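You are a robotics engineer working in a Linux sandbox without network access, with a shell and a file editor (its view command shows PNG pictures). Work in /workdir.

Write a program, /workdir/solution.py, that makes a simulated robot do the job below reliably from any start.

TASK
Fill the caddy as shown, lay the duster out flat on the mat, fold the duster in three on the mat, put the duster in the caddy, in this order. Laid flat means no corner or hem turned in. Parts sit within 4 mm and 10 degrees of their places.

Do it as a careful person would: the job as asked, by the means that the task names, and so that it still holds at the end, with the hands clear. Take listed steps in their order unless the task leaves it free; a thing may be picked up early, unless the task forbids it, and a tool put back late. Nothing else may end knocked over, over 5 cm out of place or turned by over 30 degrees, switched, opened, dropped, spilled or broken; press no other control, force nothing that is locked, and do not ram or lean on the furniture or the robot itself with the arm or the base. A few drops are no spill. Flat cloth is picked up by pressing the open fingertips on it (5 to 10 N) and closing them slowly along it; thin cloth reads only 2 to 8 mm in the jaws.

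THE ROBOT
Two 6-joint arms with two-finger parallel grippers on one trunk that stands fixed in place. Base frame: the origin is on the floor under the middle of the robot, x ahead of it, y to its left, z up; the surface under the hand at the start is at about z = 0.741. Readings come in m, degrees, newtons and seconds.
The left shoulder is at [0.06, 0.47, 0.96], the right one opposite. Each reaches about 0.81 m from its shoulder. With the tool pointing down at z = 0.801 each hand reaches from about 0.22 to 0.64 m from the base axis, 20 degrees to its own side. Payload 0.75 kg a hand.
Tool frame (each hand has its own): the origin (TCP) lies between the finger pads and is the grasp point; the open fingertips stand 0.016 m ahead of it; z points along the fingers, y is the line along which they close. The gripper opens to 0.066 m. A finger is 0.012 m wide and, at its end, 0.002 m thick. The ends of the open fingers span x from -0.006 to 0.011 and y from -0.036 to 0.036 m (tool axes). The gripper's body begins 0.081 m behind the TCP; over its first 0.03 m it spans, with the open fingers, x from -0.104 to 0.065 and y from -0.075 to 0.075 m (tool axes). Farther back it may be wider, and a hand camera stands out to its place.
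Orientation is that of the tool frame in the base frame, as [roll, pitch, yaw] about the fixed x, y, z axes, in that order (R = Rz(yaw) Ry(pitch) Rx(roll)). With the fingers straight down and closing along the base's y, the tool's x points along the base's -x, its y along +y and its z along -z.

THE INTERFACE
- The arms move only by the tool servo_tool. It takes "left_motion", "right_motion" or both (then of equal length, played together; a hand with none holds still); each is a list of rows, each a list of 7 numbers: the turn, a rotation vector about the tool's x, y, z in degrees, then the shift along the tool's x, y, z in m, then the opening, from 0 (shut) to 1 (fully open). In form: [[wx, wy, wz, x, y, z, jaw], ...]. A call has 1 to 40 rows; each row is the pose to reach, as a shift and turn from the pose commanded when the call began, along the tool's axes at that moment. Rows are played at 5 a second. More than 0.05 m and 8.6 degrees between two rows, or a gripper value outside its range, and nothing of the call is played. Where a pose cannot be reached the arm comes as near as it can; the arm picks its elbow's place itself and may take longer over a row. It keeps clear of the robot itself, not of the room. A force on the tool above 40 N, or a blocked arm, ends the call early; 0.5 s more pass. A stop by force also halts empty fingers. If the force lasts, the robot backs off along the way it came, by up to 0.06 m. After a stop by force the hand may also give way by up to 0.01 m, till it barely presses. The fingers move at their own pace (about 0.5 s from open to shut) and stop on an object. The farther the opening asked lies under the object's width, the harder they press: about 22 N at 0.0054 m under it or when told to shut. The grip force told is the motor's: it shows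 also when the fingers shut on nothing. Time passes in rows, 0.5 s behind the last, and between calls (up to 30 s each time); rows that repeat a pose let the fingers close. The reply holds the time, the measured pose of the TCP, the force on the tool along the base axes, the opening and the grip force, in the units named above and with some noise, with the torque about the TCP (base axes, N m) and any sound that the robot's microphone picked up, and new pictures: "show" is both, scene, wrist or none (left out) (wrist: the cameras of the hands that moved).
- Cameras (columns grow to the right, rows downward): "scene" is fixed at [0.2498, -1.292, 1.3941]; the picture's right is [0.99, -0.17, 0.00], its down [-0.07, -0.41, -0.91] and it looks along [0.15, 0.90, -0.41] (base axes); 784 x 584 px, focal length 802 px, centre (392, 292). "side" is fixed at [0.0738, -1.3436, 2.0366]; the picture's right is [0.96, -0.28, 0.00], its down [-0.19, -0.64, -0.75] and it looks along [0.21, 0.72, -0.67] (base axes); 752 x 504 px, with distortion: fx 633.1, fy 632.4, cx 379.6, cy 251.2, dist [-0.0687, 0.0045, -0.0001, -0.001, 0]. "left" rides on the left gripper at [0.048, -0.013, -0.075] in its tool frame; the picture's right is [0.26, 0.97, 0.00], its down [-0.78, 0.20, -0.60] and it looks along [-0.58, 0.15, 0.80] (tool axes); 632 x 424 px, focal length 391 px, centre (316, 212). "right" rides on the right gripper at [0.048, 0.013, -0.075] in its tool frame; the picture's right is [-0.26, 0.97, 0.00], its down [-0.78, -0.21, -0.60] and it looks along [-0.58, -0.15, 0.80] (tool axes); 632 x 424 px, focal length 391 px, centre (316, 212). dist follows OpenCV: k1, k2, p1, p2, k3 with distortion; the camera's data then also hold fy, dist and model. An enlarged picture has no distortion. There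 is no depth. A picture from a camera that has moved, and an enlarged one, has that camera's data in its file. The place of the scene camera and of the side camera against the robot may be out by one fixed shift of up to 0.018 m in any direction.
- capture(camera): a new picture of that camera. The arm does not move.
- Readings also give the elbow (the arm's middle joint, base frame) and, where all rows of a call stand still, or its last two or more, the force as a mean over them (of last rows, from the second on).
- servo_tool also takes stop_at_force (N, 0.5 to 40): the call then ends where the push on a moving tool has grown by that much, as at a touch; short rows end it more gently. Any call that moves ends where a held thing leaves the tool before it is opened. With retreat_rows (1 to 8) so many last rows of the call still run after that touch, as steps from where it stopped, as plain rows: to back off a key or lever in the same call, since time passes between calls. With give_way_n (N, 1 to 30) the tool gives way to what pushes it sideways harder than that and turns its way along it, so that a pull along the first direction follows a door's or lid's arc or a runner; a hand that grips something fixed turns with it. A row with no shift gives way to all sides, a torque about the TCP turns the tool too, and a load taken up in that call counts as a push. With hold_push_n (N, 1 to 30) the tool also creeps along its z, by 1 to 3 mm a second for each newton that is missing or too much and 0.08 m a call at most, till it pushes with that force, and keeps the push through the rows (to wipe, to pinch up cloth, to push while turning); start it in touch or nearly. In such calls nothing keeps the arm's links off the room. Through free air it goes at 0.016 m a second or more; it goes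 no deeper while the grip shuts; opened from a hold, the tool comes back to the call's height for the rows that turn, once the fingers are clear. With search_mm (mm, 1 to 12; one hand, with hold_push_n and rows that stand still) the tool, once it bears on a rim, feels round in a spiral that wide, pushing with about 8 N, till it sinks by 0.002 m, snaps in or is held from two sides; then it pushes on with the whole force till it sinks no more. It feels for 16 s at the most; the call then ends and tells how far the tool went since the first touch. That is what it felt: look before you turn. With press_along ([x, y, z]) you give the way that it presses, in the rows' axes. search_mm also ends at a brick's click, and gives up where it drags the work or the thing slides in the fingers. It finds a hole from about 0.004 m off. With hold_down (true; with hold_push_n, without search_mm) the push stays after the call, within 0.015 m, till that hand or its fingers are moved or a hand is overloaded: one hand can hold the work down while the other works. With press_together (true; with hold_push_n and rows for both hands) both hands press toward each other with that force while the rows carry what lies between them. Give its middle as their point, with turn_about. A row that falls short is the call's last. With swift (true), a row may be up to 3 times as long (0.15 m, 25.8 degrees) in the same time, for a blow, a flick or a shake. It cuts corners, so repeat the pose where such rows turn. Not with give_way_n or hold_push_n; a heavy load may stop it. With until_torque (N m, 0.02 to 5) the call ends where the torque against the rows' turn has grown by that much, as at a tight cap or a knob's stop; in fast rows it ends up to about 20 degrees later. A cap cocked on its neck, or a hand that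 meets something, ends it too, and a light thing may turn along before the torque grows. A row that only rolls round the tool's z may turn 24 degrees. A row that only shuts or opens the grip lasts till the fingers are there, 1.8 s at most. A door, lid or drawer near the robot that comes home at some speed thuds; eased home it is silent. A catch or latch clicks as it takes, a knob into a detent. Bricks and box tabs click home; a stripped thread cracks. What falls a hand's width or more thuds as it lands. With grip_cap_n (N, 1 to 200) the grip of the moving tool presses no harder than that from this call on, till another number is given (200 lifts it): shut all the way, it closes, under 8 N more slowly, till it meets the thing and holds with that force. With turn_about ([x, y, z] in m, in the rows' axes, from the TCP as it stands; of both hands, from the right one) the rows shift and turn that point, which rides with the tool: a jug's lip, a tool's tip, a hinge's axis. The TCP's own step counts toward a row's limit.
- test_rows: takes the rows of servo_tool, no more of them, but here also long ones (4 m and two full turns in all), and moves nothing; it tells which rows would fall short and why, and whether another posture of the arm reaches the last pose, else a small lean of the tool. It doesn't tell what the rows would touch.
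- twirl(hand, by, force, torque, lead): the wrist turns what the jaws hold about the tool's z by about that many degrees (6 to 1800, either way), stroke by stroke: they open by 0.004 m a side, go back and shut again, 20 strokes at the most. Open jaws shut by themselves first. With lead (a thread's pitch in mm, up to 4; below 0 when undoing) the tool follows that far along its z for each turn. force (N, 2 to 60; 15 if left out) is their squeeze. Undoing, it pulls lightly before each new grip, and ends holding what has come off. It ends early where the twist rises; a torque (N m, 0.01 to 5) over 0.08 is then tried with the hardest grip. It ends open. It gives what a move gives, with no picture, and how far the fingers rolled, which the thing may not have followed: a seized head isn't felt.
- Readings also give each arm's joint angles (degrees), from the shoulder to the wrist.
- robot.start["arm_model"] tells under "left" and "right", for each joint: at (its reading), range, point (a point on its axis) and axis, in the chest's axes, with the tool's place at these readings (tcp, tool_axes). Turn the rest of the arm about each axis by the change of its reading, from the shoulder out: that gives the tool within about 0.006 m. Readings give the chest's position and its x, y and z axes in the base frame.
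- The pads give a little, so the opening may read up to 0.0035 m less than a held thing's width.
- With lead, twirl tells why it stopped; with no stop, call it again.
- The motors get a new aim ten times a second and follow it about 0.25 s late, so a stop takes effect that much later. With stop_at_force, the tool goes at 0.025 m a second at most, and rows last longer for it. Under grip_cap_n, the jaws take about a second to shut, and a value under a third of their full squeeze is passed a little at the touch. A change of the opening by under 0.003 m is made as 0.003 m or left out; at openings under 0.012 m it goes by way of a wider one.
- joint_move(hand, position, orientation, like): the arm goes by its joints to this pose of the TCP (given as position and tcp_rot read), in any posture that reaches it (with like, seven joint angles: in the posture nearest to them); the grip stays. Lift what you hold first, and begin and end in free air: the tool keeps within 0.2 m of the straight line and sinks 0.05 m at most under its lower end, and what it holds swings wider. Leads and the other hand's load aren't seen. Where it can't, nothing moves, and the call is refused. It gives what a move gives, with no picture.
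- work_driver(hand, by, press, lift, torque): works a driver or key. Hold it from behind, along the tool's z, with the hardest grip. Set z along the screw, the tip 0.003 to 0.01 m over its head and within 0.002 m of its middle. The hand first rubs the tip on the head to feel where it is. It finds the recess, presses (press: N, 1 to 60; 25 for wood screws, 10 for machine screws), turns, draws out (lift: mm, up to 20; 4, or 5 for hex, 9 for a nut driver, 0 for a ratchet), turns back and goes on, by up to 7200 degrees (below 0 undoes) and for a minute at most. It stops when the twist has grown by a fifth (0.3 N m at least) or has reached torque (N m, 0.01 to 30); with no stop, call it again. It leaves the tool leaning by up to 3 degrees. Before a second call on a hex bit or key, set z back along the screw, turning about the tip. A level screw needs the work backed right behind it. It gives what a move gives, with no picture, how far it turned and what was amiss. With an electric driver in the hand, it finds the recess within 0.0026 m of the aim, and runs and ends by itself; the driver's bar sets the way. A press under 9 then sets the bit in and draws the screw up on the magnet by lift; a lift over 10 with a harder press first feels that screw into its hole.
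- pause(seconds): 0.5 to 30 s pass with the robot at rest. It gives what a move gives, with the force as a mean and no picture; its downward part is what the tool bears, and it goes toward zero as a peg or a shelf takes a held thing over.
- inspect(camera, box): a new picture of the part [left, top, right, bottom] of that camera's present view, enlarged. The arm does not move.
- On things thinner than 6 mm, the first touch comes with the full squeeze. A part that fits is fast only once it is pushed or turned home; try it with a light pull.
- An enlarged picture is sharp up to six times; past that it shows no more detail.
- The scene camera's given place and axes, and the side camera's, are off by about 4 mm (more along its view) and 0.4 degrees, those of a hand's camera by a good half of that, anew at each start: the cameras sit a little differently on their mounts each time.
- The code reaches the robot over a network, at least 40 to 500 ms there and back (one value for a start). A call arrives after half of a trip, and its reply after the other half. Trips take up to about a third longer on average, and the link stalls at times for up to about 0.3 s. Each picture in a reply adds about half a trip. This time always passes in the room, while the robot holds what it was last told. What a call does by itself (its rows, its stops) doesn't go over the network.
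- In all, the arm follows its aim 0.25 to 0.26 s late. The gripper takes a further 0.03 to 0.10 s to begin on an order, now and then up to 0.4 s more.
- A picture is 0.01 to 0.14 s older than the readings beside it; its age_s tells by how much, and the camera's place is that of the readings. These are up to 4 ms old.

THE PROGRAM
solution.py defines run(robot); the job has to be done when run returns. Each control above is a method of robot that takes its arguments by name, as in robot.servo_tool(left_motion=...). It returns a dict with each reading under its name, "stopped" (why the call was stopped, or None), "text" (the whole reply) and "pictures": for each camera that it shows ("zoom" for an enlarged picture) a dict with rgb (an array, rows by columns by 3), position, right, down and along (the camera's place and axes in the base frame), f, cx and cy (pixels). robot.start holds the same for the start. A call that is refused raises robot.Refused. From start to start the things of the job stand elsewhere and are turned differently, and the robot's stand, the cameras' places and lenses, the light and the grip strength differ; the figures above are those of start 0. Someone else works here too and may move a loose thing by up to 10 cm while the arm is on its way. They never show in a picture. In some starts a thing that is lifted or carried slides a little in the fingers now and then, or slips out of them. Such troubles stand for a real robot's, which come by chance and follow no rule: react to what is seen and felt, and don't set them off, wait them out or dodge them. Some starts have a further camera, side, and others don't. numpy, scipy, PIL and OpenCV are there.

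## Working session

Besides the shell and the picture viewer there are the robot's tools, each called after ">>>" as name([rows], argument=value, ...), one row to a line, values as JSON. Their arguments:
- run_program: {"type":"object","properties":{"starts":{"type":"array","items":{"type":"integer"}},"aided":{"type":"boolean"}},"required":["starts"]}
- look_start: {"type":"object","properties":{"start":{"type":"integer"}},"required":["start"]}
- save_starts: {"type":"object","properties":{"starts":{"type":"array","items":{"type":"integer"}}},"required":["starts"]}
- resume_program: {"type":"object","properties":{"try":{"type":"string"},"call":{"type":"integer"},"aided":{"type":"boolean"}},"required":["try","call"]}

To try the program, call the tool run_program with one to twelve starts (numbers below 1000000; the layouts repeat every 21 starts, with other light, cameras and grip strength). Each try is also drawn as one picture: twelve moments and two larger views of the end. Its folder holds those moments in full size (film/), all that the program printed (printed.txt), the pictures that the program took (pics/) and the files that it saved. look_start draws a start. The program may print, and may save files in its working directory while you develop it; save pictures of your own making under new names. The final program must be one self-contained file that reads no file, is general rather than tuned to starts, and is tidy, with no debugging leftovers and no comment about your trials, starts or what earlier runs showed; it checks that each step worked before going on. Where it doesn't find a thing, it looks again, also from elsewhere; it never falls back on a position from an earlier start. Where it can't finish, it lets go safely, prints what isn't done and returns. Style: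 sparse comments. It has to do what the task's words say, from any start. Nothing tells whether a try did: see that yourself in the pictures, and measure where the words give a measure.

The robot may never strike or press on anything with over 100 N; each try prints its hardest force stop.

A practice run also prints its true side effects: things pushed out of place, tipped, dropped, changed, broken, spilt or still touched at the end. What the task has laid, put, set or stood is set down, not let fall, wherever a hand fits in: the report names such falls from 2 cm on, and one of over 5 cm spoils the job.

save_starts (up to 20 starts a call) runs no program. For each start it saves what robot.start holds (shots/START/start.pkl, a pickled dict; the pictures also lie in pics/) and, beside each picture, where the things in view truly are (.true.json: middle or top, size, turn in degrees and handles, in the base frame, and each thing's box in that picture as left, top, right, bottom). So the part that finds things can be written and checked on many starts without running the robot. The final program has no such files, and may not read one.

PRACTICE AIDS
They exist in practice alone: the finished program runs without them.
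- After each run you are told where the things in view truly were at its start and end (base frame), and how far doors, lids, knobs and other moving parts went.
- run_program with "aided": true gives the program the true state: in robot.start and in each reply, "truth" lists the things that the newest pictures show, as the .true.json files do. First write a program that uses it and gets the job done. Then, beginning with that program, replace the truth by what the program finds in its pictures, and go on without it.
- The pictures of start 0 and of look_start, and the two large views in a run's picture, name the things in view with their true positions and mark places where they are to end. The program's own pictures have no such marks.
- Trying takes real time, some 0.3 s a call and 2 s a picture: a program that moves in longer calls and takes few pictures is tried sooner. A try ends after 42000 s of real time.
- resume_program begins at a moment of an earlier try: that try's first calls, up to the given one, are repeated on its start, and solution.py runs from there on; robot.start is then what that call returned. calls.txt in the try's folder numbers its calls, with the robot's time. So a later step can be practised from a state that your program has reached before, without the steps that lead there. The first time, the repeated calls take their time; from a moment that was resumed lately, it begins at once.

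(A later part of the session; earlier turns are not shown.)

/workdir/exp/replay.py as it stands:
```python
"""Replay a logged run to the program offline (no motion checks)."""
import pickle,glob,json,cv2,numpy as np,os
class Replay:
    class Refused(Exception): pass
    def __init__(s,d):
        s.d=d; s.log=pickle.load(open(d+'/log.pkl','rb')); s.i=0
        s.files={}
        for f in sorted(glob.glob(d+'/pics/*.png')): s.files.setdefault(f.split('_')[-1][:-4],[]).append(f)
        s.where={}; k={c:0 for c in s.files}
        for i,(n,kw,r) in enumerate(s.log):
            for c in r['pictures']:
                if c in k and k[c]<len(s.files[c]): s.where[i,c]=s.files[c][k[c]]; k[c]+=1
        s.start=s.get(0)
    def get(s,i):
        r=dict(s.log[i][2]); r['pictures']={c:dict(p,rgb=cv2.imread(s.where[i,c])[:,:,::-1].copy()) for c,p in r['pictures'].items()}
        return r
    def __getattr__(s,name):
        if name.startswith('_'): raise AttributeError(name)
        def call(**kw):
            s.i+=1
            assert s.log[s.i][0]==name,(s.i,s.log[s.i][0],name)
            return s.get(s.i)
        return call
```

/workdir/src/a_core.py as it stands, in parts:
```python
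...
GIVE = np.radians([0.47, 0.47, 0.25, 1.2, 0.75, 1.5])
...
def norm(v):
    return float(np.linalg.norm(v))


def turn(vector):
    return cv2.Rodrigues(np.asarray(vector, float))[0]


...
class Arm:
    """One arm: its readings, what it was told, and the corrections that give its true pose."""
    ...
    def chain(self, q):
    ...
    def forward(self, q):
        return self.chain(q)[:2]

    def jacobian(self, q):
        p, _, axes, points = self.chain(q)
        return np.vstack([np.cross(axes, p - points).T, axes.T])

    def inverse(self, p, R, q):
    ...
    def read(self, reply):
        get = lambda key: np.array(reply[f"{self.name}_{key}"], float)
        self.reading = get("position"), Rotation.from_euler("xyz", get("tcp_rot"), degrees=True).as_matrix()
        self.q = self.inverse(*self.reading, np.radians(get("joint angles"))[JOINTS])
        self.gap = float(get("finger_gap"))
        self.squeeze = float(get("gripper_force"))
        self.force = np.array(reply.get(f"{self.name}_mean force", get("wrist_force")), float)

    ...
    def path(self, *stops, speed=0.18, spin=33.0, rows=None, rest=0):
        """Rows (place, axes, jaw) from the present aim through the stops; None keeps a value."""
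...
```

>>> run_program(starts=[1,3,9,10,12,13], aided=true)

```text
start 1: the program ran to its end; ended at 63 s after 50 calls; force stops 7, the hardest at 46 N; side effects: none; picture: runs/007_start1/film.png
truly, at the start (base frame, m): caddy middle [0.428, -0.366, 0.755], turned -91.0 degrees; beeswax tin middle [0.372, 0.317, 0.757], turned -152.0 degrees; cork rubbing block middle [0.358, 0.399, 0.758], turned 89.0 degrees; pale filler stick middle [0.317, 0.439, 0.765], turned 110.0 degrees; dark filler stick middle [0.273, 0.319, 0.765], turned -7.0 degrees; small oil bottle middle [0.281, 0.382, 0.781], turned -141.0 degrees; duster middle [0.534, 0.378, 0.752], its own corners [[0.413, 0.481, 0.741], [0.462, 0.261, 0.746], [0.633, 0.311, 0.742], [0.626, 0.48, 0.742]], 51% lying open; mat top [0.44, 0.015, 0.743], turned -90.0 degrees; caddy top [0.428, -0.398, 0.746], turned -91.0 degrees; leaflet middle [0.769, 0.22, 0.873], turned -90.0 degrees
truly, at the end (base frame, m): caddy middle [0.428, -0.366, 0.755], turned -91.0 degrees; beeswax tin middle [0.372, 0.317, 0.757], turned -152.0 degrees; cork rubbing block middle [0.358, 0.399, 0.758], turned 89.0 degrees; pale filler stick middle [0.317, 0.439, 0.765], turned 110.0 degrees; dark filler stick middle [0.273, 0.319, 0.765], turned -7.0 degrees; small oil bottle middle [0.281, 0.382, 0.781], turned -141.0 degrees; duster middle [0.534, 0.378, 0.752], its own corners [[0.413, 0.481, 0.741], [0.462, 0.261, 0.746], [0.633, 0.311, 0.742], [0.626, 0.48, 0.742]], 51% lying open; mat top [0.44, 0.015, 0.743], turned -90.0 degrees; caddy top [0.428, -0.398, 0.746], turned -91.0 degrees; leaflet middle [0.732, -0.305, 0.873], turned -93.0 degrees; leaflet middle [0.769, 0.22, 0.873],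 turned -90.0 degrees; model slat middle [0.498, -0.5, 0.745], turned 0.0 degrees; crest rail middle [0.498, -0.556, 0.747], turned 0.0 degrees; forked post middle [0.33, -0.561, 0.75], turned 0.0 degrees; cherry plank middle [0.498, -0.61, 0.752], turned 0.0 degrees; dark plank middle [0.498, -0.653, 0.752], turned 0.0 degrees
ow the measured one]
[25 t=29 w=72] left -0.028 [ 2.3  0.7 -7.9] [ 2.3 -1.1  1.8]
[28 t=34 w=85] over right p [ 0.3049 -0.09    0.7662] err [ 0.5 -0.  -4.8] [-0.   0.2 -0.2] F [1.9 1.6 4.3] gap 0.066 0.0
[29 t=36 w=88] right 0.004 [ 0.4 -0.2 -1.4] [1.  1.6 3.9]
[30 t=37 w=90] right -0.004 [ 0.5 -0.3 -6. ] [-0.1 -1.5 11.8]
[31 t=38 w=93] right -0.012 [ 0.7 -0.1 -6.2] [-10.4 -16.1  23. ]
  [call 32 stopped: stopped in row 3 (right hand): the force on the tool passed its limit at 42 N (the readings are from after the stop); the commanded pose is now the measured one]
[32 t=39 w=95] right -0.02 [ 0.6  0.  -6. ] [-15.9 -25.5  30.9]
  [call 33 stopped: stopped in row 3 (right hand): the force on the tool passed its limit at 46 N (the readings are from after the stop); the commanded pose is now the measured one]
[33 t=40 w=97] right -0.028 [ 1.3  0.9 -6. ] [ -8.7 -14.4  31. ]
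[36 t=45 w=110] over left p [0.4807 0.0786 0.7649] err [-3.6 -1.4 -6.1] [0.  0.1 0.6] F [ 3.7 -3.7  3.5] gap 0.066 0.1
[37 t=46 w=113] left 0.004 [-3.6 -1.1 -3.2] [ 2.  -2.2  3.8]
[38 t=47 w=115] left -0.004 [-3.6 -0.2 -9.2] [-9.4  7.6  8.4]
[39 t=48 w=118] left -0.012 [-3.3 -0.2 -9.3] [-25.7  22.1  18.4]
  [call 40 stopped: stopped in row 2 (left hand): the force on the tool passed its limit at 40 N (the readings are from after the stop); the commanded pose is now the measured one]
[40 t=49 w=120] left -0.02 [-3. -1. -9.] [ 17.3 -13.2   1.7]
  [call 41 stopped: stopped in row 3 (left hand): the force on the tool passed its limit at 40 N (the readings are from after the stop); the commanded pose is now the measured one]
[41 t=50 w=123] left -0.028 [-0.6 -2.2 -9.2] [-23.8  18.3  16.9]
[44 t=56 w=134] over right p [ 0.4827 -0.1195  0.7649] err [-1.7  0.5 -6.1] [-0.5  0.4  0.2] F [3.3 1.4 3.1] gap 0.066 0.1
[45 t=57 w=137] right 0.004 [-1.6  0.4 -2.5] [1.3 1.5 4. ]
[46 t=58 w=139] right -0.004 [-1.9 -0.2 -6.8] [-7.4 -6.5 10.4]
[47 t=59 w=141] right -0.012 [-1.6  0.5 -6.7] [-3.9 -5.  20. ]
  [call 48 stopped: stopped in row 3 (right hand): the force on the tool passed its limit at 40 N (the readings are from after the stop); the commanded pose is now the measured one]
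[48 t=60 w=144] right -0.02 [-1.5  0.7 -6.4] [-16.6 -15.4  27.4]
  [call 49 stopped: stopped in row 3 (right hand): the force on the tool passed its limit at 40 N (the readings are from after the stop); the commanded pose is now the measured one]
[49 t=61 w=146] right -0.028 [-0.4  2.2 -6.8] [-20.1 -17.5  23.1]
[50 t=63 w=150] end

start 3: the program ran to its end; ended at 67 s after 50 calls; force stops 7, the hardest at 45 N; side effects: none; picture: runs/007_start3/film.png
truly, at the start (base frame, m): caddy middle [0.425, -0.35, 0.755], turned -87.0 degrees; beeswax tin middle [0.327, 0.356, 0.757], turned -75.0 degrees; cork rubbing block middle [0.395, 0.435, 0.758], turned 137.0 degrees; pale filler stick middle [0.427, 0.336, 0.765], turned 91.0 degrees; dark filler stick middle [0.429, 0.278, 0.765], turned -4.0 degrees; small oil bottle middle [0.274, 0.291, 0.781], turned 145.0 degrees; duster middle [0.534, 0.378, 0.752], its own corners [[0.413, 0.481, 0.741], [0.462, 0.26, 0.746], [0.633, 0.311, 0.742], [0.626, 0.48, 0.742]], 51% lying open; mat top [0.44, 0.015, 0.743], turned -90.0 degrees; caddy top [0.427, -0.382, 0.746], turned -87.0 degrees
truly, at the end (base frame, m): caddy middle [0.425, -0.35, 0.755], turned -87.0 degrees; beeswax tin middle [0.327, 0.356, 0.757], turned -75.0 degrees; cork rubbing block middle [0.395, 0.435, 0.758], turned 137.0 degrees; pale filler stick middle [0.427, 0.336, 0.765], turned 91.0 degrees; dark filler stick middle [0.429, 0.278, 0.765], turned -4.0 degrees; small oil bottle middle [0.274, 0.291, 0.781], turned 145.0 degrees; duster middle [0.534, 0.378, 0.752], its own corners [[0.413, 0.481, 0.741], [0.462, 0.26, 0.746], [0.633, 0.311, 0.742], [0.626, 0.48, 0.742]], 51% lying open; mat top [0.44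, 0.015, 0.743], turned -90.0 degrees; caddy top [0.427, -0.382, 0.746], turned -87.0 degrees; leaflet middle [0.769, 0.22, 0.873], turned -90.0 degrees; leaflet middle [0.777, -0.269, 0.873], turned -101.0 degrees; model slat middle [0.498, -0.5, 0.745], turned 0.0 degrees; crest rail middle [0.498, -0.556, 0.747], turned 0.0 degrees; forked post middle [0.33, -0.561, 0.75], turned 0.0 degrees; cherry plank middle [0.498, -0.61, 0.752], turned 0.0 degrees; dark plank middle [0.498, -0.653, 0.752], turned 0.0 degrees
s now the measured one]
[25 t=31 w=69] left -0.028 [ 2.1 -1.6 -7.1] [ 1.5 -0.4  3.8]
[28 t=37 w=79] over right p [ 0.3    -0.0896  0.7696] err [ 0.4  0.4 -1.4] [0.  0.2 0.2] F [1.7 2.3 3.5] gap 0.0659 0.1
[29 t=38 w=82] right 0.004 [0.5 0.4 2.2] [1.2 1.6 4.4]
[30 t=39 w=85] right -0.004 [ 0.1 -0.1 -5.8] [0.8 0.3 7.1]
[31 t=40 w=87] right -0.012 [ 0.3  0.3 -5.9] [-4.9 -9.7 19.1]
  [call 32 stopped: stopped in row 3 (right hand): the force on the tool passed its limit at 40 N (the readings are from after the stop); the commanded pose is now the measured one]
[32 t=42 w=89] right -0.02 [ 0.5  0.9 -5.9] [-12.2 -22.1  28.8]
  [call 33 stopped: stopped in row 3 (right hand): the force on the tool passed its limit at 45 N (the readings are from after the stop); the commanded pose is now the measured one]
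[33 t=43 w=91] right -0.028 [ 0.7  2.2 -5.6] [ -6.1 -11.2  33.1]
[36 t=48 w=101] over left p [0.4768 0.0829 0.7643] err [-2.8  2.9 -6.7] [0.4 0.7 0.9] F [ 3.4 -5.2  4. ] gap 0.0659 0.0
[37 t=49 w=104] left 0.004 [-3.1  3.1 -3.4] [ 3.8 -2.8  4. ]
[38 t=50 w=106] left -0.004 [-2.7  2.8 -8.3] [-1.1  1.8  8.8]
[39 t=52 w=109] left -0.012 [-2.2  2.4 -8.6] [-21.   19.7  17.3]
  [call 40 stopped: stopped in row 3 (left hand): the force on the tool passed its limit at 40 N (the readings are from after the stop); the commanded pose is now the measured one]
[40 t=53 w=111] left -0.02 [-2.1  1.8 -8.6] [-26.   23.4  23.3]
  [call 41 stopped: stopped in row 3 (left hand): the force on the tool passed its limit at 40 N (the readings are from after the stop); the commanded pose is now the measured one]
[41 t=54 w=113] left -0.028 [ 0.5 -1.  -8.6] [-24.2  22.7  17.7]
[44 t=59 w=124] over right p [ 0.4781 -0.1205  0.7626] err [-1.5 -0.5 -8.4] [-0.3  0.7 -0.2] F [2.7 3.1 4. ] gap 0.0659 0.1
[45 t=61 w=127] right 0.004 [-1.8 -0.9 -6.1] [1.8 2.3 4.1]
[46 t=62 w=129] right -0.004 [-1.3 -0.4 -7.4] [-0.7 -0.6 12.5]
[47 t=63 w=132] right -0.012 [-1.1 -0.2 -7.5] [-16.2 -13.7  20.6]
  [call 48 stopped: stopped in row 3 (right hand): the force on the tool passed its limit at 40 N (the readings are from after the stop); the commanded pose is now the measured one]
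[48 t=64 w=134] right -0.02 [-0.6  0.  -7.3] [-24.8 -21.9  28.5]
  [call 49 stopped: stopped in row 3 (right hand): the force on the tool passed its limit at 40 N (the readings are from after the stop); the commanded pose is now the measured one]
[49 t=65 w=137] right -0.028 [-0.   1.  -7.5] [-21.  -17.8  22. ]
[50 t=67 w=141] end

start 9: the program ran to its end; ended at 65 s after 50 calls; force stops 7, the hardest at 48 N; side effects: none; picture: runs/007_start9/film.png
truly, at the start (base frame, m): caddy middle [0.469, -0.357, 0.755], turned -96.0 degrees; beeswax tin middle [0.363, 0.351, 0.757], turned -88.0 degrees; cork rubbing block middle [0.299, 0.421, 0.758], turned -39.0 degrees; pale filler stick middle [0.404, 0.404, 0.765], turned -164.0 degrees; dark filler stick middle [0.421, 0.344, 0.765], turned 126.0 degrees; small oil bottle middle [0.269, 0.334, 0.781], turned -171.0 degrees; duster middle [0.534, 0.378, 0.752], its own corners [[0.413, 0.481, 0.741], [0.462, 0.26, 0.746], [0.633, 0.311, 0.742], [0.626, 0.48, 0.742]], 51% lying open; mat top [0.44, 0.015, 0.743], turned -90.0 degrees; caddy top [0.465, -0.389, 0.746], turned -96.0 degrees
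truly, at the end (base frame, m): caddy middle [0.469, -0.357, 0.755], turned -96.0 degrees; beeswax tin middle [0.363, 0.351, 0.757], turned -88.0 degrees; cork rubbing block middle [0.299, 0.421, 0.758], turned -39.0 degrees; pale filler stick middle [0.404, 0.404, 0.765], turned -164.0 degrees; dark filler stick middle [0.421, 0.344, 0.765], turned 126.0 degrees; small oil bottle middle [0.269, 0.334, 0.781], turned -171.0 degrees; duster middle [0.534, 0.378, 0.752], its own corners [[0.413, 0.481, 0.741], [0.462, 0.26, 0.746], [0.633, 0.311, 0.742], [0.626, 0.48, 0.742]], 51% lying open; mat top [0.44, 0.015, 0.743], turned -90.0 degrees; caddy top [0.465, -0.389, 0.746], turned -96.0 degrees; leaflet middle [0.769, 0.22, 0.873], turned -90.0 degrees; leaflet middle [0.782, -0.293, 0.873], turned -93.0 degrees; model slat middle [0.498, -0.5, 0.745], turned 0.0 degrees; crest rail middle [0.498, -0.556, 0.747], turned 0.0 degrees; forked post middle [0.33, -0.561, 0.75], turned 0.0 degrees; cherry plank middle [0.498, -0.61, 0.752], turned 0.0 degrees; dark plank middle [0.498, -0.653, 0.752], turned 0.0 degrees
e is now the measured one]
[25 t=30 w=69] left -0.028 [ 0.7 -2.4 -7.3] [-12.   22.3  31.7]
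[28 t=35 w=80] over right p [ 0.3028 -0.088   0.7695] err [ 2.1  2.  -1.5] [ 0.2  0.2 -0.1] F [3.7 2.7 3.6] gap 0.066 0.1
[29 t=36 w=83] right 0.004 [1.8 2.  1.8] [2.2 2.9 4.3]
[30 t=38 w=85] right -0.004 [ 1.5  1.9 -4.2] [ 2.2  2.1 10.1]
[31 t=39 w=87] right -0.012 [ 1.6  2.3 -4.3] [-4.8 -9.2 21.6]
  [call 32 stopped: stopped in row 3 (right hand): the force on the tool passed its limit at 40 N (the readings are from after the stop); the commanded pose is now the measured one]
[32 t=40 w=89] right -0.02 [ 2.3  2.9 -4.4] [-11.8 -19.7  31.1]
  [call 33 stopped: stopped in row 3 (right hand): the force on the tool passed its limit at 48 N (the readings are from after the stop); the commanded pose is now the measured one]
[33 t=41 w=91] right -0.028 [ 2.2  3.6 -4.3] [-2.5 -6.2 35. ]
[36 t=46 w=101] over left p [0.4783 0.0813 0.7629] err [-2.4  1.3 -8.1] [0.1 0.6 0.4] F [ 3.8 -4.5  3.2] gap 0.066 0.1
[37 t=48 w=104] left 0.004 [-2.4  1.9 -4.4] [ 3.6 -4.   4. ]
[38 t=49 w=106] left -0.004 [-2.7  2.  -8.6] [-4.1  3.8 10.3]
[39 t=50 w=108] left -0.012 [-2.2  1.6 -8.7] [-4.6  4.2 19.4]
  [call 40 stopped: stopped in row 3 (left hand): the force on the tool passed its limit at 40 N (the readings are from after the stop); the commanded pose is now the measured one]
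[40 t=51 w=110] left -0.02 [-2.   1.  -8.6] [-26.4  23.9  25.4]
  [call 41 stopped: stopped in row 3 (left hand): the force on the tool passed its limit at 40 N (the readings are from after the stop); the commanded pose is now the measured one]
[41 t=52 w=112] left -0.028 [-0.  -0.9 -8.6] [-21.7  19.5  18.9]
[44 t=57 w=123] over right p [ 0.4785 -0.1214  0.7622] err [-2.2 -1.4 -8.8] [-0.6  1.1 -0.7] F [4.1 3.3 4.2] gap 0.066 0.1
[45 t=59 w=126] right 0.004 [-2.5 -1.8 -5.8] [2.8 2.5 4.2]
[46 t=60 w=128] right -0.004 [-2.  -1.2 -6.6] [-1.6 -1.9 13.6]
[47 t=61 w=130] right -0.012 [-1.7 -1.  -6.8] [-16.6 -14.2  22.3]
  [call 48 stopped: stopped in row 2 (right hand): the force on the tool passed its limit at 40 N (the readings are from after the stop); the commanded pose is now the measured one]
[48 t=62 w=132] right -0.02 [-1.2 -0.9 -6.4] [-0.1 -0.2  0.9]
  [call 49 stopped: stopped in row 3 (right hand): the force on the tool passed its limit at 40 N (the readings are from after the stop); the commanded pose is now the measured one]
[49 t=63 w=135] right -0.028 [-0.2  0.6 -6.8] [-22.1 -19.   21.7]
[50 t=65 w=139] end

start 10: the program ran to its end; ended at 63 s after 50 calls; force stops 7, the hardest at 45 N; side effects: none; picture: runs/007_start10/film.png
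truly, at the start (base frame, m): caddy middle [0.491, -0.415, 0.755], turned -93.0 degrees; beeswax tin middle [0.357, 0.339, 0.757], turned -39.0 degrees; cork rubbing block middle [0.437, 0.409, 0.758], turned -91.0 degrees; pale filler stick middle [0.471, 0.301, 0.765], turned 141.0 degrees; dark filler stick middle [0.31, 0.409, 0.765], turned 54.0 degrees; small oil bottle middle [0.364, 0.251, 0.781], turned -138.0 degrees; duster middle [0.584, 0.328, 0.752], its own corners [[0.463, 0.431, 0.741], [0.512, 0.211, 0.746], [0.683, 0.261, 0.742], [0.676, 0.43, 0.742]], 51% lying open; mat top [0.49, -0.035, 0.743], turned -90.0 degrees; caddy top [0.489, -0.447, 0.746], turned -93.0 degrees
truly, at the end (base frame, m): caddy middle [0.491, -0.415, 0.755], turned -93.0 degrees; beeswax tin middle [0.357, 0.339, 0.757], turned -39.0 degrees; cork rubbing block middle [0.437, 0.409, 0.758], turned -91.0 degrees; pale filler stick middle [0.471, 0.301, 0.765], turned 141.0 degrees; dark filler stick middle [0.31, 0.409, 0.765], turned 54.0 degrees; small oil bottle middle [0.364, 0.251, 0.781], turned -138.0 degrees; duster middle [0.584, 0.328, 0.752], its own corners [[0.463, 0.431, 0.741], [0.512, 0.211, 0.746], [0.683, 0.261, 0.742], [0.676, 0.43, 0.742]], 51% lying open; mat top [0.49, -0.035, 0.743], turned -90.0 degrees; caddy top [0.489, -0.447, 0.746], turned -93.0 degrees; leaflet middle [0.819, 0.17, 0.873], turned -90.0 degrees; leaflet middle [0.821, -0.366, 0.873], turned -101.0 degrees; model slat middle [0.548, -0.55, 0.745], turned 0.0 degrees; crest rail middle [0.548, -0.606, 0.747], turned 0.0 degrees; forked post middle [0.38, -0.611, 0.75], turned 0.0 degrees; cherry plank middle [0.548, -0.66, 0.752], turned 0.0 degrees
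[25 t=28 w=70] left -0.028 [ 0.9 -0.8 -8.5] [-16.   26.4  28.8]
[28 t=34 w=80] over right p [ 0.3568 -0.0923  0.7657] err [ 3.1 -2.3 -5.3] [ 0.1  0.4 -0.3] F [ 0.5 -0.2  3.9] gap 0.0661 0.0
[29 t=35 w=82] right 0.004 [ 1.6 -3.3 -3.6] [-2.8 -4.2  4.5]
[30 t=37 w=85] right -0.004 [ 2.1 -2.7 -5.2] [-4.2 -6.6 13.7]
[31 t=38 w=87] right -0.012 [ 2.3 -2.4 -5.3] [-13.8 -19.2  25.8]
  [call 32 stopped: stopped in row 2 (right hand): the force on the tool passed its limit at 42 N (the readings are from after the stop); the commanded pose is now the measured one]
[32 t=39 w=89] right -0.02 [ 2.1 -2.6 -5.1] [1.5 1.8 2.6]
  [call 33 stopped: stopped in row 3 (right hand): the force on the tool passed its limit at 45 N (the readings are from after the stop); the commanded pose is now the measured one]
[33 t=40 w=91] right -0.028 [ 2.8 -1.2 -5.3] [-16.7 -21.4  27.9]
[36 t=45 w=100] over left p [0.5311 0.086  0.7641] err [-1.   4.6 -6.8] [0.3 0.5 1. ] F [ 4.8 -3.9  3.5] gap 0.0661 0.1
[37 t=46 w=102] left 0.004 [-2.8  6.1 -6.9] [-12.5  10.4   5.2]
[38 t=47 w=105] left -0.004 [-2.4  5.8 -6.9] [-15.2  13.3  12.1]
  [call 39 stopped: stopped in row 3 (left hand): the force on the tool passed its limit at 40 N (the readings are from after the stop); the commanded pose is now the measured one]
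[39 t=48 w=107] left -0.012 [-1.1  4.2 -6.3] [-27.5  23.5  19.5]
[40 t=50 w=109] left -0.02 [ 2.3  0.9 -6.9] [-25.6  23.   14.8]
  [call 41 stopped: stopped in row 2 (left hand): the force on the tool passed its limit at 40 N (the readings are from after the stop); the commanded pose is now the measured one]
[41 t=50 w=110] left -0.028 [ 3.3 -0.4 -6.9] [ 19.  -15.5   2.2]
[44 t=56 w=119] over right p [ 0.5305 -0.1221  0.7625] err [-3.1 -2.  -8.5] [-0.4  0.9 -0.8] F [-2.3 -1.1  3.5] gap 0.0661 0.0
[45 t=57 w=121] right 0.004 [-2.7 -1.8 -4.1] [2.9 2.4 4.1]
[46 t=58 w=123] right -0.004 [-3.  -1.9 -6.5] [-13.5  -9.9  11.4]
[47 t=59 w=126] right -0.012 [-2.5 -1.4 -6.7] [-25.  -18.7  20.4]
  [call 48 stopped: stopped in row 2 (right hand): the force on the tool passed its limit at 40 N (the readings are from after the stop); the commanded pose is now the measured one]
[48 t=60 w=129] right -0.02 [-2.2 -1.  -6.9] [20.4 14.   2.6]
  [call 49 stopped: stopped in row 3 (right hand): the force on the tool passed its limit at 40 N (the readings are from after the stop); the commanded pose is now the measured one]
[49 t=61 w=131] right -0.028 [ 0.3  0.7 -6.6] [-27.7 -21.3  18.3]
[50 t=63 w=134] end

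start 12: the program ran to its end; ended at 73 s after 50 calls; force stops 1, the hardest at 40 N; side effects: none; picture: runs/007_start12/film.png
truly, at the start (base frame, m): caddy middle [0.506, -0.425, 0.755], turned -90.0 degrees; beeswax tin middle [0.355, 0.363, 0.757], turned 80.0 degrees; cork rubbing block middle [0.468, 0.261, 0.758], turned 168.0 degrees; pale filler stick middle [0.414, 0.259, 0.765], turned 51.0 degrees; dark filler stick middle [0.309, 0.265, 0.765], turned -168.0 degrees; small oil bottle middle [0.43, 0.333, 0.781], turned 8.0 degrees; duster middle [0.584, 0.328, 0.752], its own corners [[0.463, 0.431, 0.741], [0.512, 0.21, 0.746], [0.683, 0.261, 0.742], [0.676, 0.43, 0.742]], 51% lying open; mat top [0.49, -0.035, 0.743], turned -90.0 degrees; caddy top [0.506, -0.457, 0.746], turned -90.0 degrees
truly, at the end (base frame, m): caddy middle [0.506, -0.425, 0.755], turned -90.0 degrees; beeswax tin middle [0.355, 0.363, 0.757], turned 80.0 degrees; cork rubbing block middle [0.468, 0.261, 0.758], turned 168.0 degrees; pale filler stick middle [0.414, 0.259, 0.765], turned 51.0 degrees; dark filler stick middle [0.309, 0.265, 0.765], turned -168.0 degrees; small oil bottle middle [0.43, 0.333, 0.781], turned 8.0 degrees; duster middle [0.584, 0.328, 0.752], its own corners [[0.463, 0.431, 0.741], [0.512, 0.21, 0.746], [0.683, 0.261, 0.742], [0.676, 0.43, 0.742]], 51% lying open; mat top [0.49, -0.035, 0.743], turned -90.0 degrees; caddy top [0.506, -0.457, 0.746], turned -90.0 degrees; leaflet middle [0.819, 0.17, 0.873], turned -90.0 degrees; leaflet middle [0.843, -0.331, 0.873], turned -87.0 degrees; model slat middle [0.548, -0.55, 0.745], turned 0.0 degrees; crest rail middle [0.548, -0.606, 0.747], turned 0.0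 degrees; forked post middle [0.38, -0.611, 0.75], turned 0.0 degrees; cherry plank middle [0.548, -0.66, 0.752], turned 0.0 degrees
  [call 4 stopped: stopped in row 3 (left hand): the force on the tool passed its limit at 40 N (the readings are from after the stop); the commanded pose is now the measured one]
[18 t=20 w=50] checkpoint survey
[18 t=20 w=50] mat [ 0.4759 -0.0343  0.0822] [0.49, -0.035, 0.743]
[20 t=26 w=59] over left p [0.344  0.046  0.7801] err [-1.9 -4.   9.1] [-0.4 -0.7 -0.1] F [ 1.2 -2.3  4.9] gap 0.066 0.0
[21 t=27 w=62] left 0.004 [-1.8 -4.1 12. ] [ 1.2 -2.5  5. ]
[22 t=28 w=65] left -0.004 [-1.8 -3.9  4. ] [ 1.1 -2.1  4.4]
[23 t=30 w=67] left -0.012 [-3.2 -1.8 -5.9] [-6.5  9.   4.2]
[24 t=31 w=69] left -0.02 [-2.8 -2.6 -7.3] [-10.6  14.6  13.6]
[25 t=32 w=72] left -0.028 [-2.2 -3.5 -7.4] [-14.3  20.8  24.7]
[28 t=38 w=83] over right p [ 0.347  -0.0826  0.783 ] err [ 1.   7.4 12. ] [ 0.6 -1.3 -0.1] F [0.1 2.6 3.5] gap 0.066 0.1
[29 t=40 w=86] right 0.004 [ 1.   7.2 14.2] [0.7 1.6 3.8]
[30 t=41 w=89] right -0.004 [1.4 6.9 6.5] [0.9 1.7 4.4]
[31 t=43 w=92] right -0.012 [ 1.2  6.4 -1.6] [-1.5 -1.2  3.9]
[32 t=44 w=95] right -0.02 [ 1.2  7.1 -2.8] [-10.2 -13.8  16.3]
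[33 t=45 w=97] right -0.028 [ 1.5  7.7 -2.4] [-12.7 -17.4  29.5]
[36 t=51 w=108] over left p [0.5233 0.0785 0.7807] err [-1.3 -2.6  9.8] [-0.2 -0.2  0.3] F [ 2.  -2.2  4.6] gap 0.066 0.1
[37 t=52 w=110] left 0.004 [-1.1 -2.8 13.3] [ 3.  -2.6  4.7]
[38 t=54 w=113] left -0.004 [-1.4 -2.4  5. ] [-1.3  0.7  4.2]
[39 t=55 w=115] left -0.012 [ 0.5 -3.9 -2. ] [ 1.  -1.1  4. ]
[40 t=56 w=118] left -0.02 [-0.1 -3.1 -8.6] [-17.8  14.2   6.2]
[41 t=58 w=120] left -0.028 [ 0.3 -3.6 -8.8] [-17.9  14.4  13.2]
[44 t=64 w=132] over right p [ 0.5272 -0.1151  0.7835] err [ 1.3  4.9 12.5] [ 0.6 -0.8 -0.6] F [0.4 0.4 3.6] gap 0.066 0.1
[45 t=65 w=134] right 0.004 [ 0.7  4.4 14.2] [0.  0.3 3.7]
[46 t=66 w=136] right -0.004 [0.6 4.4 7. ] [-4.7 -4.   3.6]
[47 t=68 w=139] right -0.012 [ 1.8  5.3 -1.2] [0.9 0.9 3. ]
[48 t=69 w=142] right -0.02 [ 2.3  5.9 -4.8] [-20.8 -15.2   6.7]
[49 t=70 w=144] right -0.028 [ 3.8  7.2 -4.6] [-25.6 -19.9  15.1]
[50 t=72 w=148] end

start 13: the program ran to its end; ended at 68 s after 50 calls; force stops 6, the hardest at 40 N; side effects: none; picture: runs/007_start13/film.png
truly, at the start (base frame, m): caddy middle [0.518, -0.469, 0.755], turned -88.0 degrees; beeswax tin middle [0.356, 0.32, 0.757], turned 1.0 degrees; cork rubbing block middle [0.456, 0.283, 0.758], turned -113.0 degrees; pale filler stick middle [0.45, 0.235, 0.765], turned -1.0 degrees; dark filler stick middle [0.341, 0.212, 0.765], turned 40.0 degrees; small oil bottle middle [0.404, 0.217, 0.781], turned -17.0 degrees; duster middle [0.584, 0.278, 0.752], its own corners [[0.463, 0.381, 0.741], [0.512, 0.16, 0.746], [0.683, 0.211, 0.742], [0.676, 0.38, 0.742]], 51% lying open; mat top [0.49, -0.085, 0.743], turned -90.0 degrees; caddy top [0.52, -0.501, 0.746], turned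 -88.0 degrees
truly, at the end (base frame, m): caddy middle [0.518, -0.469, 0.755], turned -88.0 degrees; beeswax tin middle [0.356, 0.32, 0.757], turned 1.0 degrees; cork rubbing block middle [0.456, 0.283, 0.758], turned -113.0 degrees; pale filler stick middle [0.45, 0.235, 0.765], turned -1.0 degrees; dark filler stick middle [0.341, 0.212, 0.765], turned 40.0 degrees; small oil bottle middle [0.404, 0.217, 0.781], turned -17.0 degrees; duster middle [0.584, 0.278, 0.752], its own corners [[0.463, 0.381, 0.741], [0.512, 0.16, 0.746], [0.683, 0.211, 0.742], [0.676, 0.38, 0.742]], 51% lying open; mat top [0.49, -0.085, 0.743], turned -90.0 degrees; caddy top [0.52, -0.501, 0.746], turned -88.0 degrees; leaflet middle [0.819, 0.12, 0.873], turned -90.0 degrees; leaflet middle [0.843, -0.345, 0.873], turned -95.0 degrees; model slat middle [0.548, -0.6, 0.745], turned 0.0 degrees; crest rail middle [0.548, -0.656, 0.747], turned 0.0 degrees
.2 -1.4 -3.8] [-13.2  20.   25.1]
  [call 25 stopped: stopped in row 2 (left hand): the force on the tool passed its limit at 40 N (the readings are from after the stop); the commanded pose is now the measured one]
[25 t=31 w=72] left -0.028 [-0.2 -1.4 -3.9] [0.3 0.3 2.4]
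[28 t=37 w=84] over right p [ 0.3589 -0.0893  0.7699] err [ 4.4  0.7 -1.1] [-0.   0.2 -0.3] F [2.7 3.6 4. ] gap 0.066 0.0
[29 t=38 w=86] right 0.004 [4.2 0.6 2.5] [3.6 3.7 4.2]
[30 t=40 w=89] right -0.004 [ 3.3 -0.3 -5.7] [ 0.1 -0.6  6.8]
[31 t=41 w=92] right -0.012 [ 3.6  0.  -5.7] [ -7.3 -10.8  17.6]
[32 t=42 w=94] right -0.02 [ 4.2  0.6 -5.4] [-12.7 -18.5  30.2]
  [call 33 stopped: stopped in row 2 (right hand): the force on the tool passed its limit at 40 N (the readings are from after the stop); the commanded pose is now the measured one]
[33 t=43 w=96] right -0.028 [ 4.1  0.8 -5.6] [1.1 1.6 0.9]
[36 t=49 w=106] over left p [0.5305 0.0845 0.7635] err [-2.2  3.1 -7.4] [0.2 0.6 0.8] F [ 4.2 -4.   4.4] gap 0.066 0.0
[37 t=50 w=108] left 0.004 [-2.9  3.7 -4. ] [0.  0.4 6.6]
[38 t=51 w=110] left -0.004 [-2.8  3.5 -4. ] [-14.4  12.3  13.7]
  [call 39 stopped: stopped in row 3 (left hand): the force on the tool passed its limit at 40 N (the readings are from after the stop); the commanded pose is now the measured one]
[39 t=52 w=113] left -0.012 [-2.3  3.  -3.8] [-29.6  23.4  19.7]
  [call 40 stopped: stopped in row 3 (left hand): the force on the tool passed its limit at 40 N (the readings are from after the stop); the commanded pose is now the measured one]
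[40 t=53 w=115] left -0.02 [ 2.6 -1.6 -4.2] [-28.2  24.1  15.2]
[41 t=55 w=117] left -0.028 [ 3.  -2.6 -4.2] [ 4.8 -1.3 24.9]
[44 t=60 w=128] over right p [ 0.5329 -0.1219  0.7634] err [-1.3 -1.7 -7.6] [-0.5  0.7 -0.9] F [5.2 3.5 3.8] gap 0.066 0.0
[45 t=62 w=130] right 0.004 [-1.4 -2.  -4.4] [4.3 3.8 3.9]
[46 t=63 w=132] right -0.004 [-1.7 -2.  -6.5] [-3.6 -3.2 11.6]
[47 t=64 w=135] right -0.012 [-0.7 -1.6 -6.3] [-8.7 -6.8 19.4]
  [call 48 stopped: stopped in row 3 (right hand): the force on the tool passed its limit at 40 N (the readings are from after the stop); the commanded pose is now the measured one]
[48 t=65 w=137] right -0.02 [-0.6 -1.2 -6.3] [-28.2 -22.5  24.6]
  [call 49 stopped: stopped in row 3 (right hand): the force on the tool passed its limit at 40 N (the readings are from after the stop); the commanded pose is now the measured one]
[49 t=66 w=139] right -0.028 [ 1.5  0.9 -6.4] [-31.4 -24.1  18.2]
[50 t=68 w=142] end
```

```bash
cd /workdir; cat > exp/t_told.py <<'E'
import sys,time; sys.path.insert(0,'exp')
from replay import *
exec(open('src/a_core.py').read())
np.set_printoptions(precision=2,suppress=True,linewidth=190,sign=' ',floatmode='fixed')
def series(d,name):
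    r=Replay(d); a=Arm(name,r.start); p,R=a.reading; out=[]
    for i,(n,kw,rep) in enumerate(r.log):
        if 'left_position' not in rep: continue
        a.read(rep)
        if n=='servo_tool' and name+'_motion' in kw:
            row=np.array(kw[name+'_motion'][-1]); p=p+R@row[3:6]; R=R@turn(np.radians(row[:3]))
        if rep.get('stopped'): p,R=a.reading
        e=np.degrees(a.inverse(p,R,a.q)-a.q); tau=a.jacobian(a.q).T@np.r_[rep[name+'_wrist_force'],rep[name+'_moment']]
        out.append((i,bool(rep.get('stopped')),np.degrees(a.q),e,tau,(p-a.reading[0])*1e3))
    return out
if __name__=='__main__':
  for d,n in(('runs/007_start12','left'),('runs/007_start3','right')):
    print(d,n)
    for i,st,q,e,tau,dp in series(d,n):
        if i<36 and (n=='left' and i<27 or n=='right' and (i<18 or i>25)): print(i,'S' if st else ' ',q.round(0).astype(int),e,tau,e+np.degrees(GIVE)*tau)
  r=Replay('runs/007_start12'); print(r.log[4][2]['text'][:600]); print(np.array(r.log[4][1]['left_motion'])[:5])
E
python3 exp/t_told.py
```

```text
runs/007_start12 left
0   [ 50   8  75   0  98  50] [ 0.00  0.00  0.00  0.00  0.00  0.00] [-0.18  0.09 -0.21 -0.10 -0.19 -0.03] [-0.08  0.04 -0.05 -0.12 -0.14 -0.05]
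1   [  37   32   39   13  122   43] [-0.14  0.32  0.36  0.09  1.59 -0.15] [ 0.98  2.79  4.83 -0.30  1.87  0.07] [ 0.32  1.63  1.56 -0.26  2.99 -0.05]
4 S [  36   34   38   10  121   33] [ 0.00  0.00  0.00  0.00  0.00  0.00] [-0.69 -1.18 -3.77 -0.12 -3.55  0.02] [-0.33 -0.56 -0.94 -0.14 -2.67  0.03]
7   [50 24 77 -1 76  6] [-0.43 -0.69  0.07  0.26 -0.11 -1.09] [-0.47 -0.07 -4.80 -0.10 -3.49  0.02] [-0.65 -0.72 -1.13  0.14 -2.73 -1.06]
10   [  36   30   76    5   72  110] [-0.54  1.73  0.01  0.07 -0.40 -0.23] [ 0.18 -2.77 -2.23  0.19 -0.26 -0.02] [-0.46  0.43 -0.54  0.30 -0.59 -0.26]
13   [25 23 86 -3 63 21] [-0.50 -0.43 -0.27 -0.20 -0.40 -0.97] [ 0.74  0.38 -4.09  0.19 -2.86  0.00] [-0.15 -0.25 -1.29  0.03 -2.54 -0.97]
16   [ 30   2  99   0  88   0] [-0.14  0.17 -0.01 -0.61  0.13 -0.69] [ 0.03  0.09 -3.99  0.15 -3.12  0.01] [-0.13  0.22 -1.00 -0.43 -2.21 -0.67]
19   [ 55  34  74   2  67   0] [-0.34  1.66 -0.63  0.71 -0.70 -1.32] [-0.14  1.13  4.79 -0.16  3.55 -0.01] [-0.40  2.20  0.57  0.52  1.96 -1.33]
20   [55 43 78  2 55 -1] [-0.43  1.68  0.23  0.50 -0.53 -0.79] [ 0.12 -2.63 -1.89  0.10 -0.23  0.04] [-0.38  0.44 -0.24  0.63 -0.70 -0.73]
21   [55 44 78  2 54 -1] [-0.42  1.57  0.22  0.48 -0.41 -0.73] [-0.11 -2.54 -1.98 -0.03 -0.33 -0.01] [-0.47  0.37 -0.27  0.44 -0.66 -0.75]
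22   [55 44 78  2 54 -1] [-0.40  1.56  0.21  0.45 -0.52 -0.68] [ 0.26 -2.38 -1.79  0.14 -0.24  0.02] [-0.28  0.44 -0.24  0.62 -0.70 -0.65]
23   [55 46 78  2 53 -1] [-0.39  1.42 -0.10  0.43 -0.82 -0.64] [ 0.92  0.58  3.83  0.17  2.85 -0.04] [ 0.04  1.69  0.86  0.64  1.32 -0.70]
24   [55 46 78  2 53 -2] [-0.42  2.23 -0.51  0.48 -1.22  0.11] [ 0.32 -3.01  4.00  0.15  4.39 -0.23] [-0.27  0.81  0.49  0.66  2.07 -0.24]
25   [55 46 77  2 53 -2] [-0.44  3.05 -0.56  0.54 -2.09  0.85] [ 0.80 -6.93  3.78  0.35  5.88 -0.56] [-0.06 -0.21  0.38  0.96  2.31  0.01]
26   [ 46  14  98   2  63 -10] [-0.77 -0.73  0.54  0.08 -0.07 -0.96] [ 0.05 -0.23 -4.39 -0.01 -3.16 -0.02] [-0.74 -0.84 -0.55  0.07 -2.43 -0.99]
runs/007_start3 right
0   [  61   19   62    0  100   61] [ 0.00  0.00  0.00  0.00  0.00  0.00] [ 0.00 -0.02  0.20 -0.01  0.21 -0.02] [ 0.00 -0.01  0.05 -0.01  0.16 -0.03]
1   [  41   16   65   13  113   45] [ 0.16 -1.26 -0.12 -0.24 -0.10  0.15] [ 0.11  1.74  0.40 -0.17 -0.92  0.05] [ 0.21 -0.44 -0.02 -0.44 -0.79  0.22]
4   [ 27  29  56  -8 106 -40] [ 0.11  0.48 -0.34 -0.69 -0.46 -0.00] [-0.69  1.96  4.84  0.17  3.43  0.04] [-0.21  1.40  0.87 -0.49  2.11  0.05]
7   [ 56  16  91   0  71  10] [ 0.29 -1.07  0.20 -0.40 -0.24  0.61] [-0.05 -0.27 -4.32  0.08 -2.77  0.01] [ 0.27 -1.19 -0.88 -0.30 -2.31  0.63]
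10   [  40   20   93    5   64  112] [-0.10  0.67  0.44 -0.29 -0.33  0.63] [ 0.60 -1.94 -1.75  0.20 -0.18 -0.09] [ 0.18 -0.25  0.00 -0.05 -0.46  0.49]
13   [ 27  13 103  -3  57  23] [ 0.01 -1.39  0.47 -0.67 -0.44  0.30] [ 0.65  0.23 -3.98  0.13 -2.54  0.00] [ 0.31 -1.28 -0.53 -0.51 -2.34  0.30]
16   [ 34  -8 112   1  86   4] [ 0.39 -0.68  0.29 -0.51  0.32  0.15] [ 0.01 -0.38 -3.98  0.15 -2.52  0.02] [ 0.39 -0.85 -0.70 -0.34 -1.57  0.17]
26   [ 34  -9 112   1  86   3] [ 0.00  0.00  0.02  0.00 -0.02 -0.00] [ 0.42  0.06  0.53  0.23  0.01  0.02] [ 0.20  0.03  0.15  0.27 -0.01  0.02]
27   [57 26 92  0 61 -1] [ 0.19  0.41 -0.46  0.44 -0.52 -0.63] [-0.24  0.90  4.25  0.03  2.79  0.08] [ 0.08  0.84  0.60  0.48  1.57 -0.51]
28   [57 35 95  0 49 -2] [ 0.18  0.50  0.32  0.66 -0.23 -0.31] [-0.12 -1.89 -1.71 -0.02 -0.36  0.03] [ 0.13 -0.39 -0.11  0.64 -0.50 -0.27]
29   [57 36 95  0 47 -2] [ 0.21  0.44  0.35  0.68 -0.20 -0.31] [-0.35 -1.95 -1.46 -0.12 -0.16  0.02] [ 0.04 -0.48 -0.02  0.54 -0.32 -0.28]
30   [57 37 95  0 47 -2] [ 0.21  0.48  0.24  0.70 -0.26 -0.34] [-0.49 -3.52 -1.53 -0.05  0.31 -0.05] [-0.02 -1.17 -0.14  0.64 -0.03 -0.40]
31   [57 37 95  0 46 -2] [ 0.22  1.50  0.09  0.70 -1.16  0.27] [-0.38 -6.42  0.45 -0.02  2.68 -0.29] [ 0.04 -1.52  0.20  0.68  0.85 -0.17]
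32 S [57 37 95  0 46 -4] [ 0.00  0.00  0.00  0.00  0.00  0.00] [-0.22 -1.97 -1.75 -0.08 -0.43 -0.16] [-0.10 -0.93 -0.44 -0.10 -0.32 -0.23]
33 S [57 37 95  0 46 -6] [ 0.00  0.00  0.00  0.00  0.00  0.00] [ 0.23 -2.44 -1.40  0.13 -0.09 -0.16] [ 0.11 -1.15 -0.35  0.16 -0.07 -0.24]
34   [ 47   5 113   0  61 -12] [-0.26 -1.16  0.18 -0.33  0.51 -0.28] [ 0.10  0.03 -3.83  0.11 -2.69  0.04] [-0.21 -1.15 -0.78 -0.20 -1.51 -0.22]
35   [ 47   5 113   0  61 -12] [-0.16 -1.00  0.03 -0.31  0.40 -0.29] [ 0.04  0.47 -3.33  0.04 -2.53 -0.02] [-0.14 -0.78 -0.80 -0.26 -1.50 -0.32]
time: 4.1
left_position: [0.4117, 0.1775, 1.0791]
left_tcp_rot: [-178.3, -15.7, 172.7]
left_wrist_force: [15.8, -11.2, 7.4]
left_moment: [0.03, -0.16, 0.01]
left_finger_gap: 0.066
left_gripper_force: 0.0
left_joint angles: [35.8, 33.9, 0.0, 37.5, 10.5, 121.3, 33.2]
left_elbow: [0.236, 0.343, 1.1759]
right_position: [0.405, -0.2418, 1.0787]
right_tcp_rot: [180.0, -19.0, -173.5]
right_wrist_force: [17.4, 9.6, 7.7]
right_moment: [-0.24, 0.22, 0.07]
right_finger_gap: 0.066
right_gripper_force: 0.0
right_joint angles: [29.9, 24.4, 0.0, 54.3, 8.5, 118.6, 26.3]
right_elbow: [0.2139, -0.381, 1.2089]
l
[[-2.13 -0.51  6.05 -0.01  0.01  0.00  1.00]
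 [-4.07 -0.88 12.24 -0.03  0.02  0.01  1.00]
 [-5.75 -1.70 18.48 -0.04  0.04  0.01  1.00]
 [-7.83 -1.52 24.65 -0.06  0.05  0.01  1.00]
 [-9.66 -1.82 30.91 -0.07  0.06  0.02  1.00]]
```

```bash
cd /workdir; cat > exp/t_told2.py <<'E'
import sys; sys.path.insert(0,'exp')
from t_told import *
rows=[]
for d in sorted(glob.glob('runs/00[67]_*')):
  for name in('left','right'):
    r=Replay(d); a=Arm(name,r.start); S=series(d,name)
    prevq=None; stopped=False
    for (i,st,q,e,tau,dp) in S:
        if st: break
        kw=r.log[i][1]
        if name+'_motion' in kw and prevq is not None and r.log[i][2][name+'_position'][2]>0.762:
            # direction of the last part of the move
            rowsm=np.array(kw[name+'_motion']); a.read(r.log[i][2]); qt=a.q+np.radians(e); p1,R1=a.forward(qt)
            R0=R1@turn(np.radians(rowsm[-1,:3])).T; p0=p1-R0@rowsm[-1,3:6]
            qs=[np.degrees(a.inverse(p0+R0@x[3:6],R0@turn(np.radians(x[:3])),qt)) for x in rowsm]
            qs=np.array([prevq]+qs); dq=qs[-1]-qs[max(0,len(qs)-6)]
            _,_,ax,pts=a.chain(a.q); p=a.reading[0]
            lever=lambda j: np.linalg.norm((p-0.12*a.reading[1][:,2]-pts[j])[:2])
            rows.append((d[-8:],name,i,dq,e,lever(1),lever(2),q))
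        if name+'_motion' in kw or prevq is None: prevq=q+e
for j in range(6):
    for sg in(1,-1):
        sel=[r for r in rows if sg*r[3][j]>2.5]
        e=np.array([r[4][j] for r in sel]); L=np.array([r[5] if j!=2 else r[6] for r in sel]); v=np.abs([r[3][j] for r in sel])
        A=np.c_[np.ones(len(e)),L-0.35,v/10]; c=np.linalg.lstsq(A,e,rcond=None)[0]
        print(j,sg,len(e),'mean %.2f sd %.2f'%(e.mean(),e.std()),c,'res %.2f'%(e-A@c).std())
for r in rows:
    if r[3][1]>2.5: print(r[0],r[1][0],r[2],'%.1f %.2f %.2f | %.1f %.2f'%(r[3][1],r[4][1],r[5],r[3][2],r[4][2]))
E
python3 exp/t_told2.py | head -70; grep -h "mat " runs/007*/printed.txt
```

```text
0 1 37 mean 0.24 sd 0.23 [ 0.53 -0.34 -0.25] res 0.19
0 -1 59 mean -0.04 sd 0.18 [-0.13 -0.30  0.17] res 0.16
1 1 38 mean 0.52 sd 0.26 [ 0.69 -2.25  0.10] res 0.24
1 -1 48 mean -1.15 sd 0.47 [-0.80 -6.88 -0.19] res 0.24
2 1 56 mean 0.34 sd 0.29 [-0.26 -7.77  0.05] res 0.27
2 -1 34 mean -0.39 sd 0.37 [  1.28  24.79   0.10] res 0.36
3 1 19 mean 0.02 sd 0.25 [ 0.01 -2.32  0.17] res 0.23
3 -1 16 mean -0.53 sd 0.29 [-0.27  2.25 -0.86] res 0.27
4 1 36 mean 0.43 sd 0.34 [ 0.43 -1.25  0.02] res 0.32
4 -1 74 mean -0.30 sd 0.21 [-0.20 -1.18  0.02] res 0.20
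5 1 35 mean 0.25 sd 0.33 [ 0.64 -2.11 -0.11] res 0.30
5 -1 58 mean -0.03 sd 0.28 [-0.08 -1.25  0.06] res 0.27
6_start2 l 1 5.9 0.78 0.39 | -10.4 -0.77
6_start2 l 4 5.4 0.54 0.47 | -3.4 -0.37
6_start2 l 20 28.0 0.48 0.46 | -20.5 -0.46
6_start2 l 21 8.0 0.55 0.46 | 3.1 0.56
6_start2 l 33 7.3 0.11 0.54 | -13.9 -0.25
6_start2 r 4 4.8 0.26 0.48 | -2.8 -0.15
6_start6 l 1 7.6 0.87 0.39 | -10.0 -0.83
6_start6 l 4 5.3 0.53 0.47 | -3.4 -0.28
6_start6 l 20 28.3 0.94 0.45 | -20.2 -0.66
6_start6 l 21 8.0 0.63 0.46 | 3.1 0.63
6_start6 l 36 7.3 0.39 0.54 | -13.9 -0.76
6_start6 r 4 4.9 0.62 0.48 | -3.0 -0.19
7_start1 l 1 3.3 0.41 0.39 | -11.6 0.10
7_start1 l 4 5.9 0.32 0.48 | -4.4 0.01
7_start1 l 19 23.7 0.27 0.48 | -23.5 -0.57
7_start1 l 20 8.7 0.16 0.48 | 3.8 0.76
7_start1 r 4 5.0 0.67 0.49 | -3.4 -0.48
_start10 l 1 15.3 0.67 0.47 | -41.9 -0.00
_start10 l 19 24.0 0.43 0.51 | -22.6 -0.03
_start10 l 20 8.0 0.75 0.51 | 4.0 0.27
_start10 r 4 7.8 0.01 0.52 | -8.5 0.15
_start12 l 1 17.1 0.32 0.47 | -26.3 0.36
_start12 r 1 12.3 0.53 0.44 | -19.2 -0.61
_start13 l 1 10.8 1.01 0.47 | -26.1 -0.95
_start13 l 7 2.8 0.60 0.51 | 5.6 0.50
_start13 l 19 22.5 1.12 0.51 | -18.1 -1.14
_start13 l 20 8.0 0.83 0.51 | 4.0 0.43
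_start13 r 4 8.1 -0.01 0.50 | -8.6 0.40
7_start3 l 1 6.1 0.71 0.39 | -15.1 -0.35
7_start3 l 4 5.5 0.43 0.47 | -3.7 -0.26
7_start3 l 19 24.1 0.78 0.48 | -24.1 -0.77
7_start3 l 20 8.7 0.54 0.49 | 3.8 0.80
7_start3 r 4 4.8 0.48 0.48 | -2.8 -0.34
7_start9 l 1 7.7 0.61 0.40 | -11.0 -0.44
7_start9 l 4 5.5 0.24 0.47 | -3.8 -0.28
7_start9 l 19 25.8 0.55 0.48 | -25.0 -0.54
7_start9 l 20 8.7 0.32 0.49 | 3.8 0.84
7_start9 r 4 5.0 0.23 0.49 | -3.3 0.06
[18 t=18 w=48] mat [ 0.4344  0.011  -0.3623] [0.44, 0.015, 0.743]
[18 t=18 w=50] mat [ 0.4838 -0.04   -0.0904] [0.49, -0.035, 0.743]
[18 t=20 w=50] mat [ 0.4759 -0.0343  0.0822] [0.49, -0.035, 0.743]
[18 t=20 w=49] mat [ 0.4844 -0.0824 -0.1037] [0.49, -0.085, 0.743]
[18 t=20 w=48] mat [ 0.4296  0.0134 -0.1618] [0.44, 0.015, 0.743]
[18 t=19 w=49] mat [ 0.4307  0.0125 -0.3155] [0.44, 0.015, 0.743]
```

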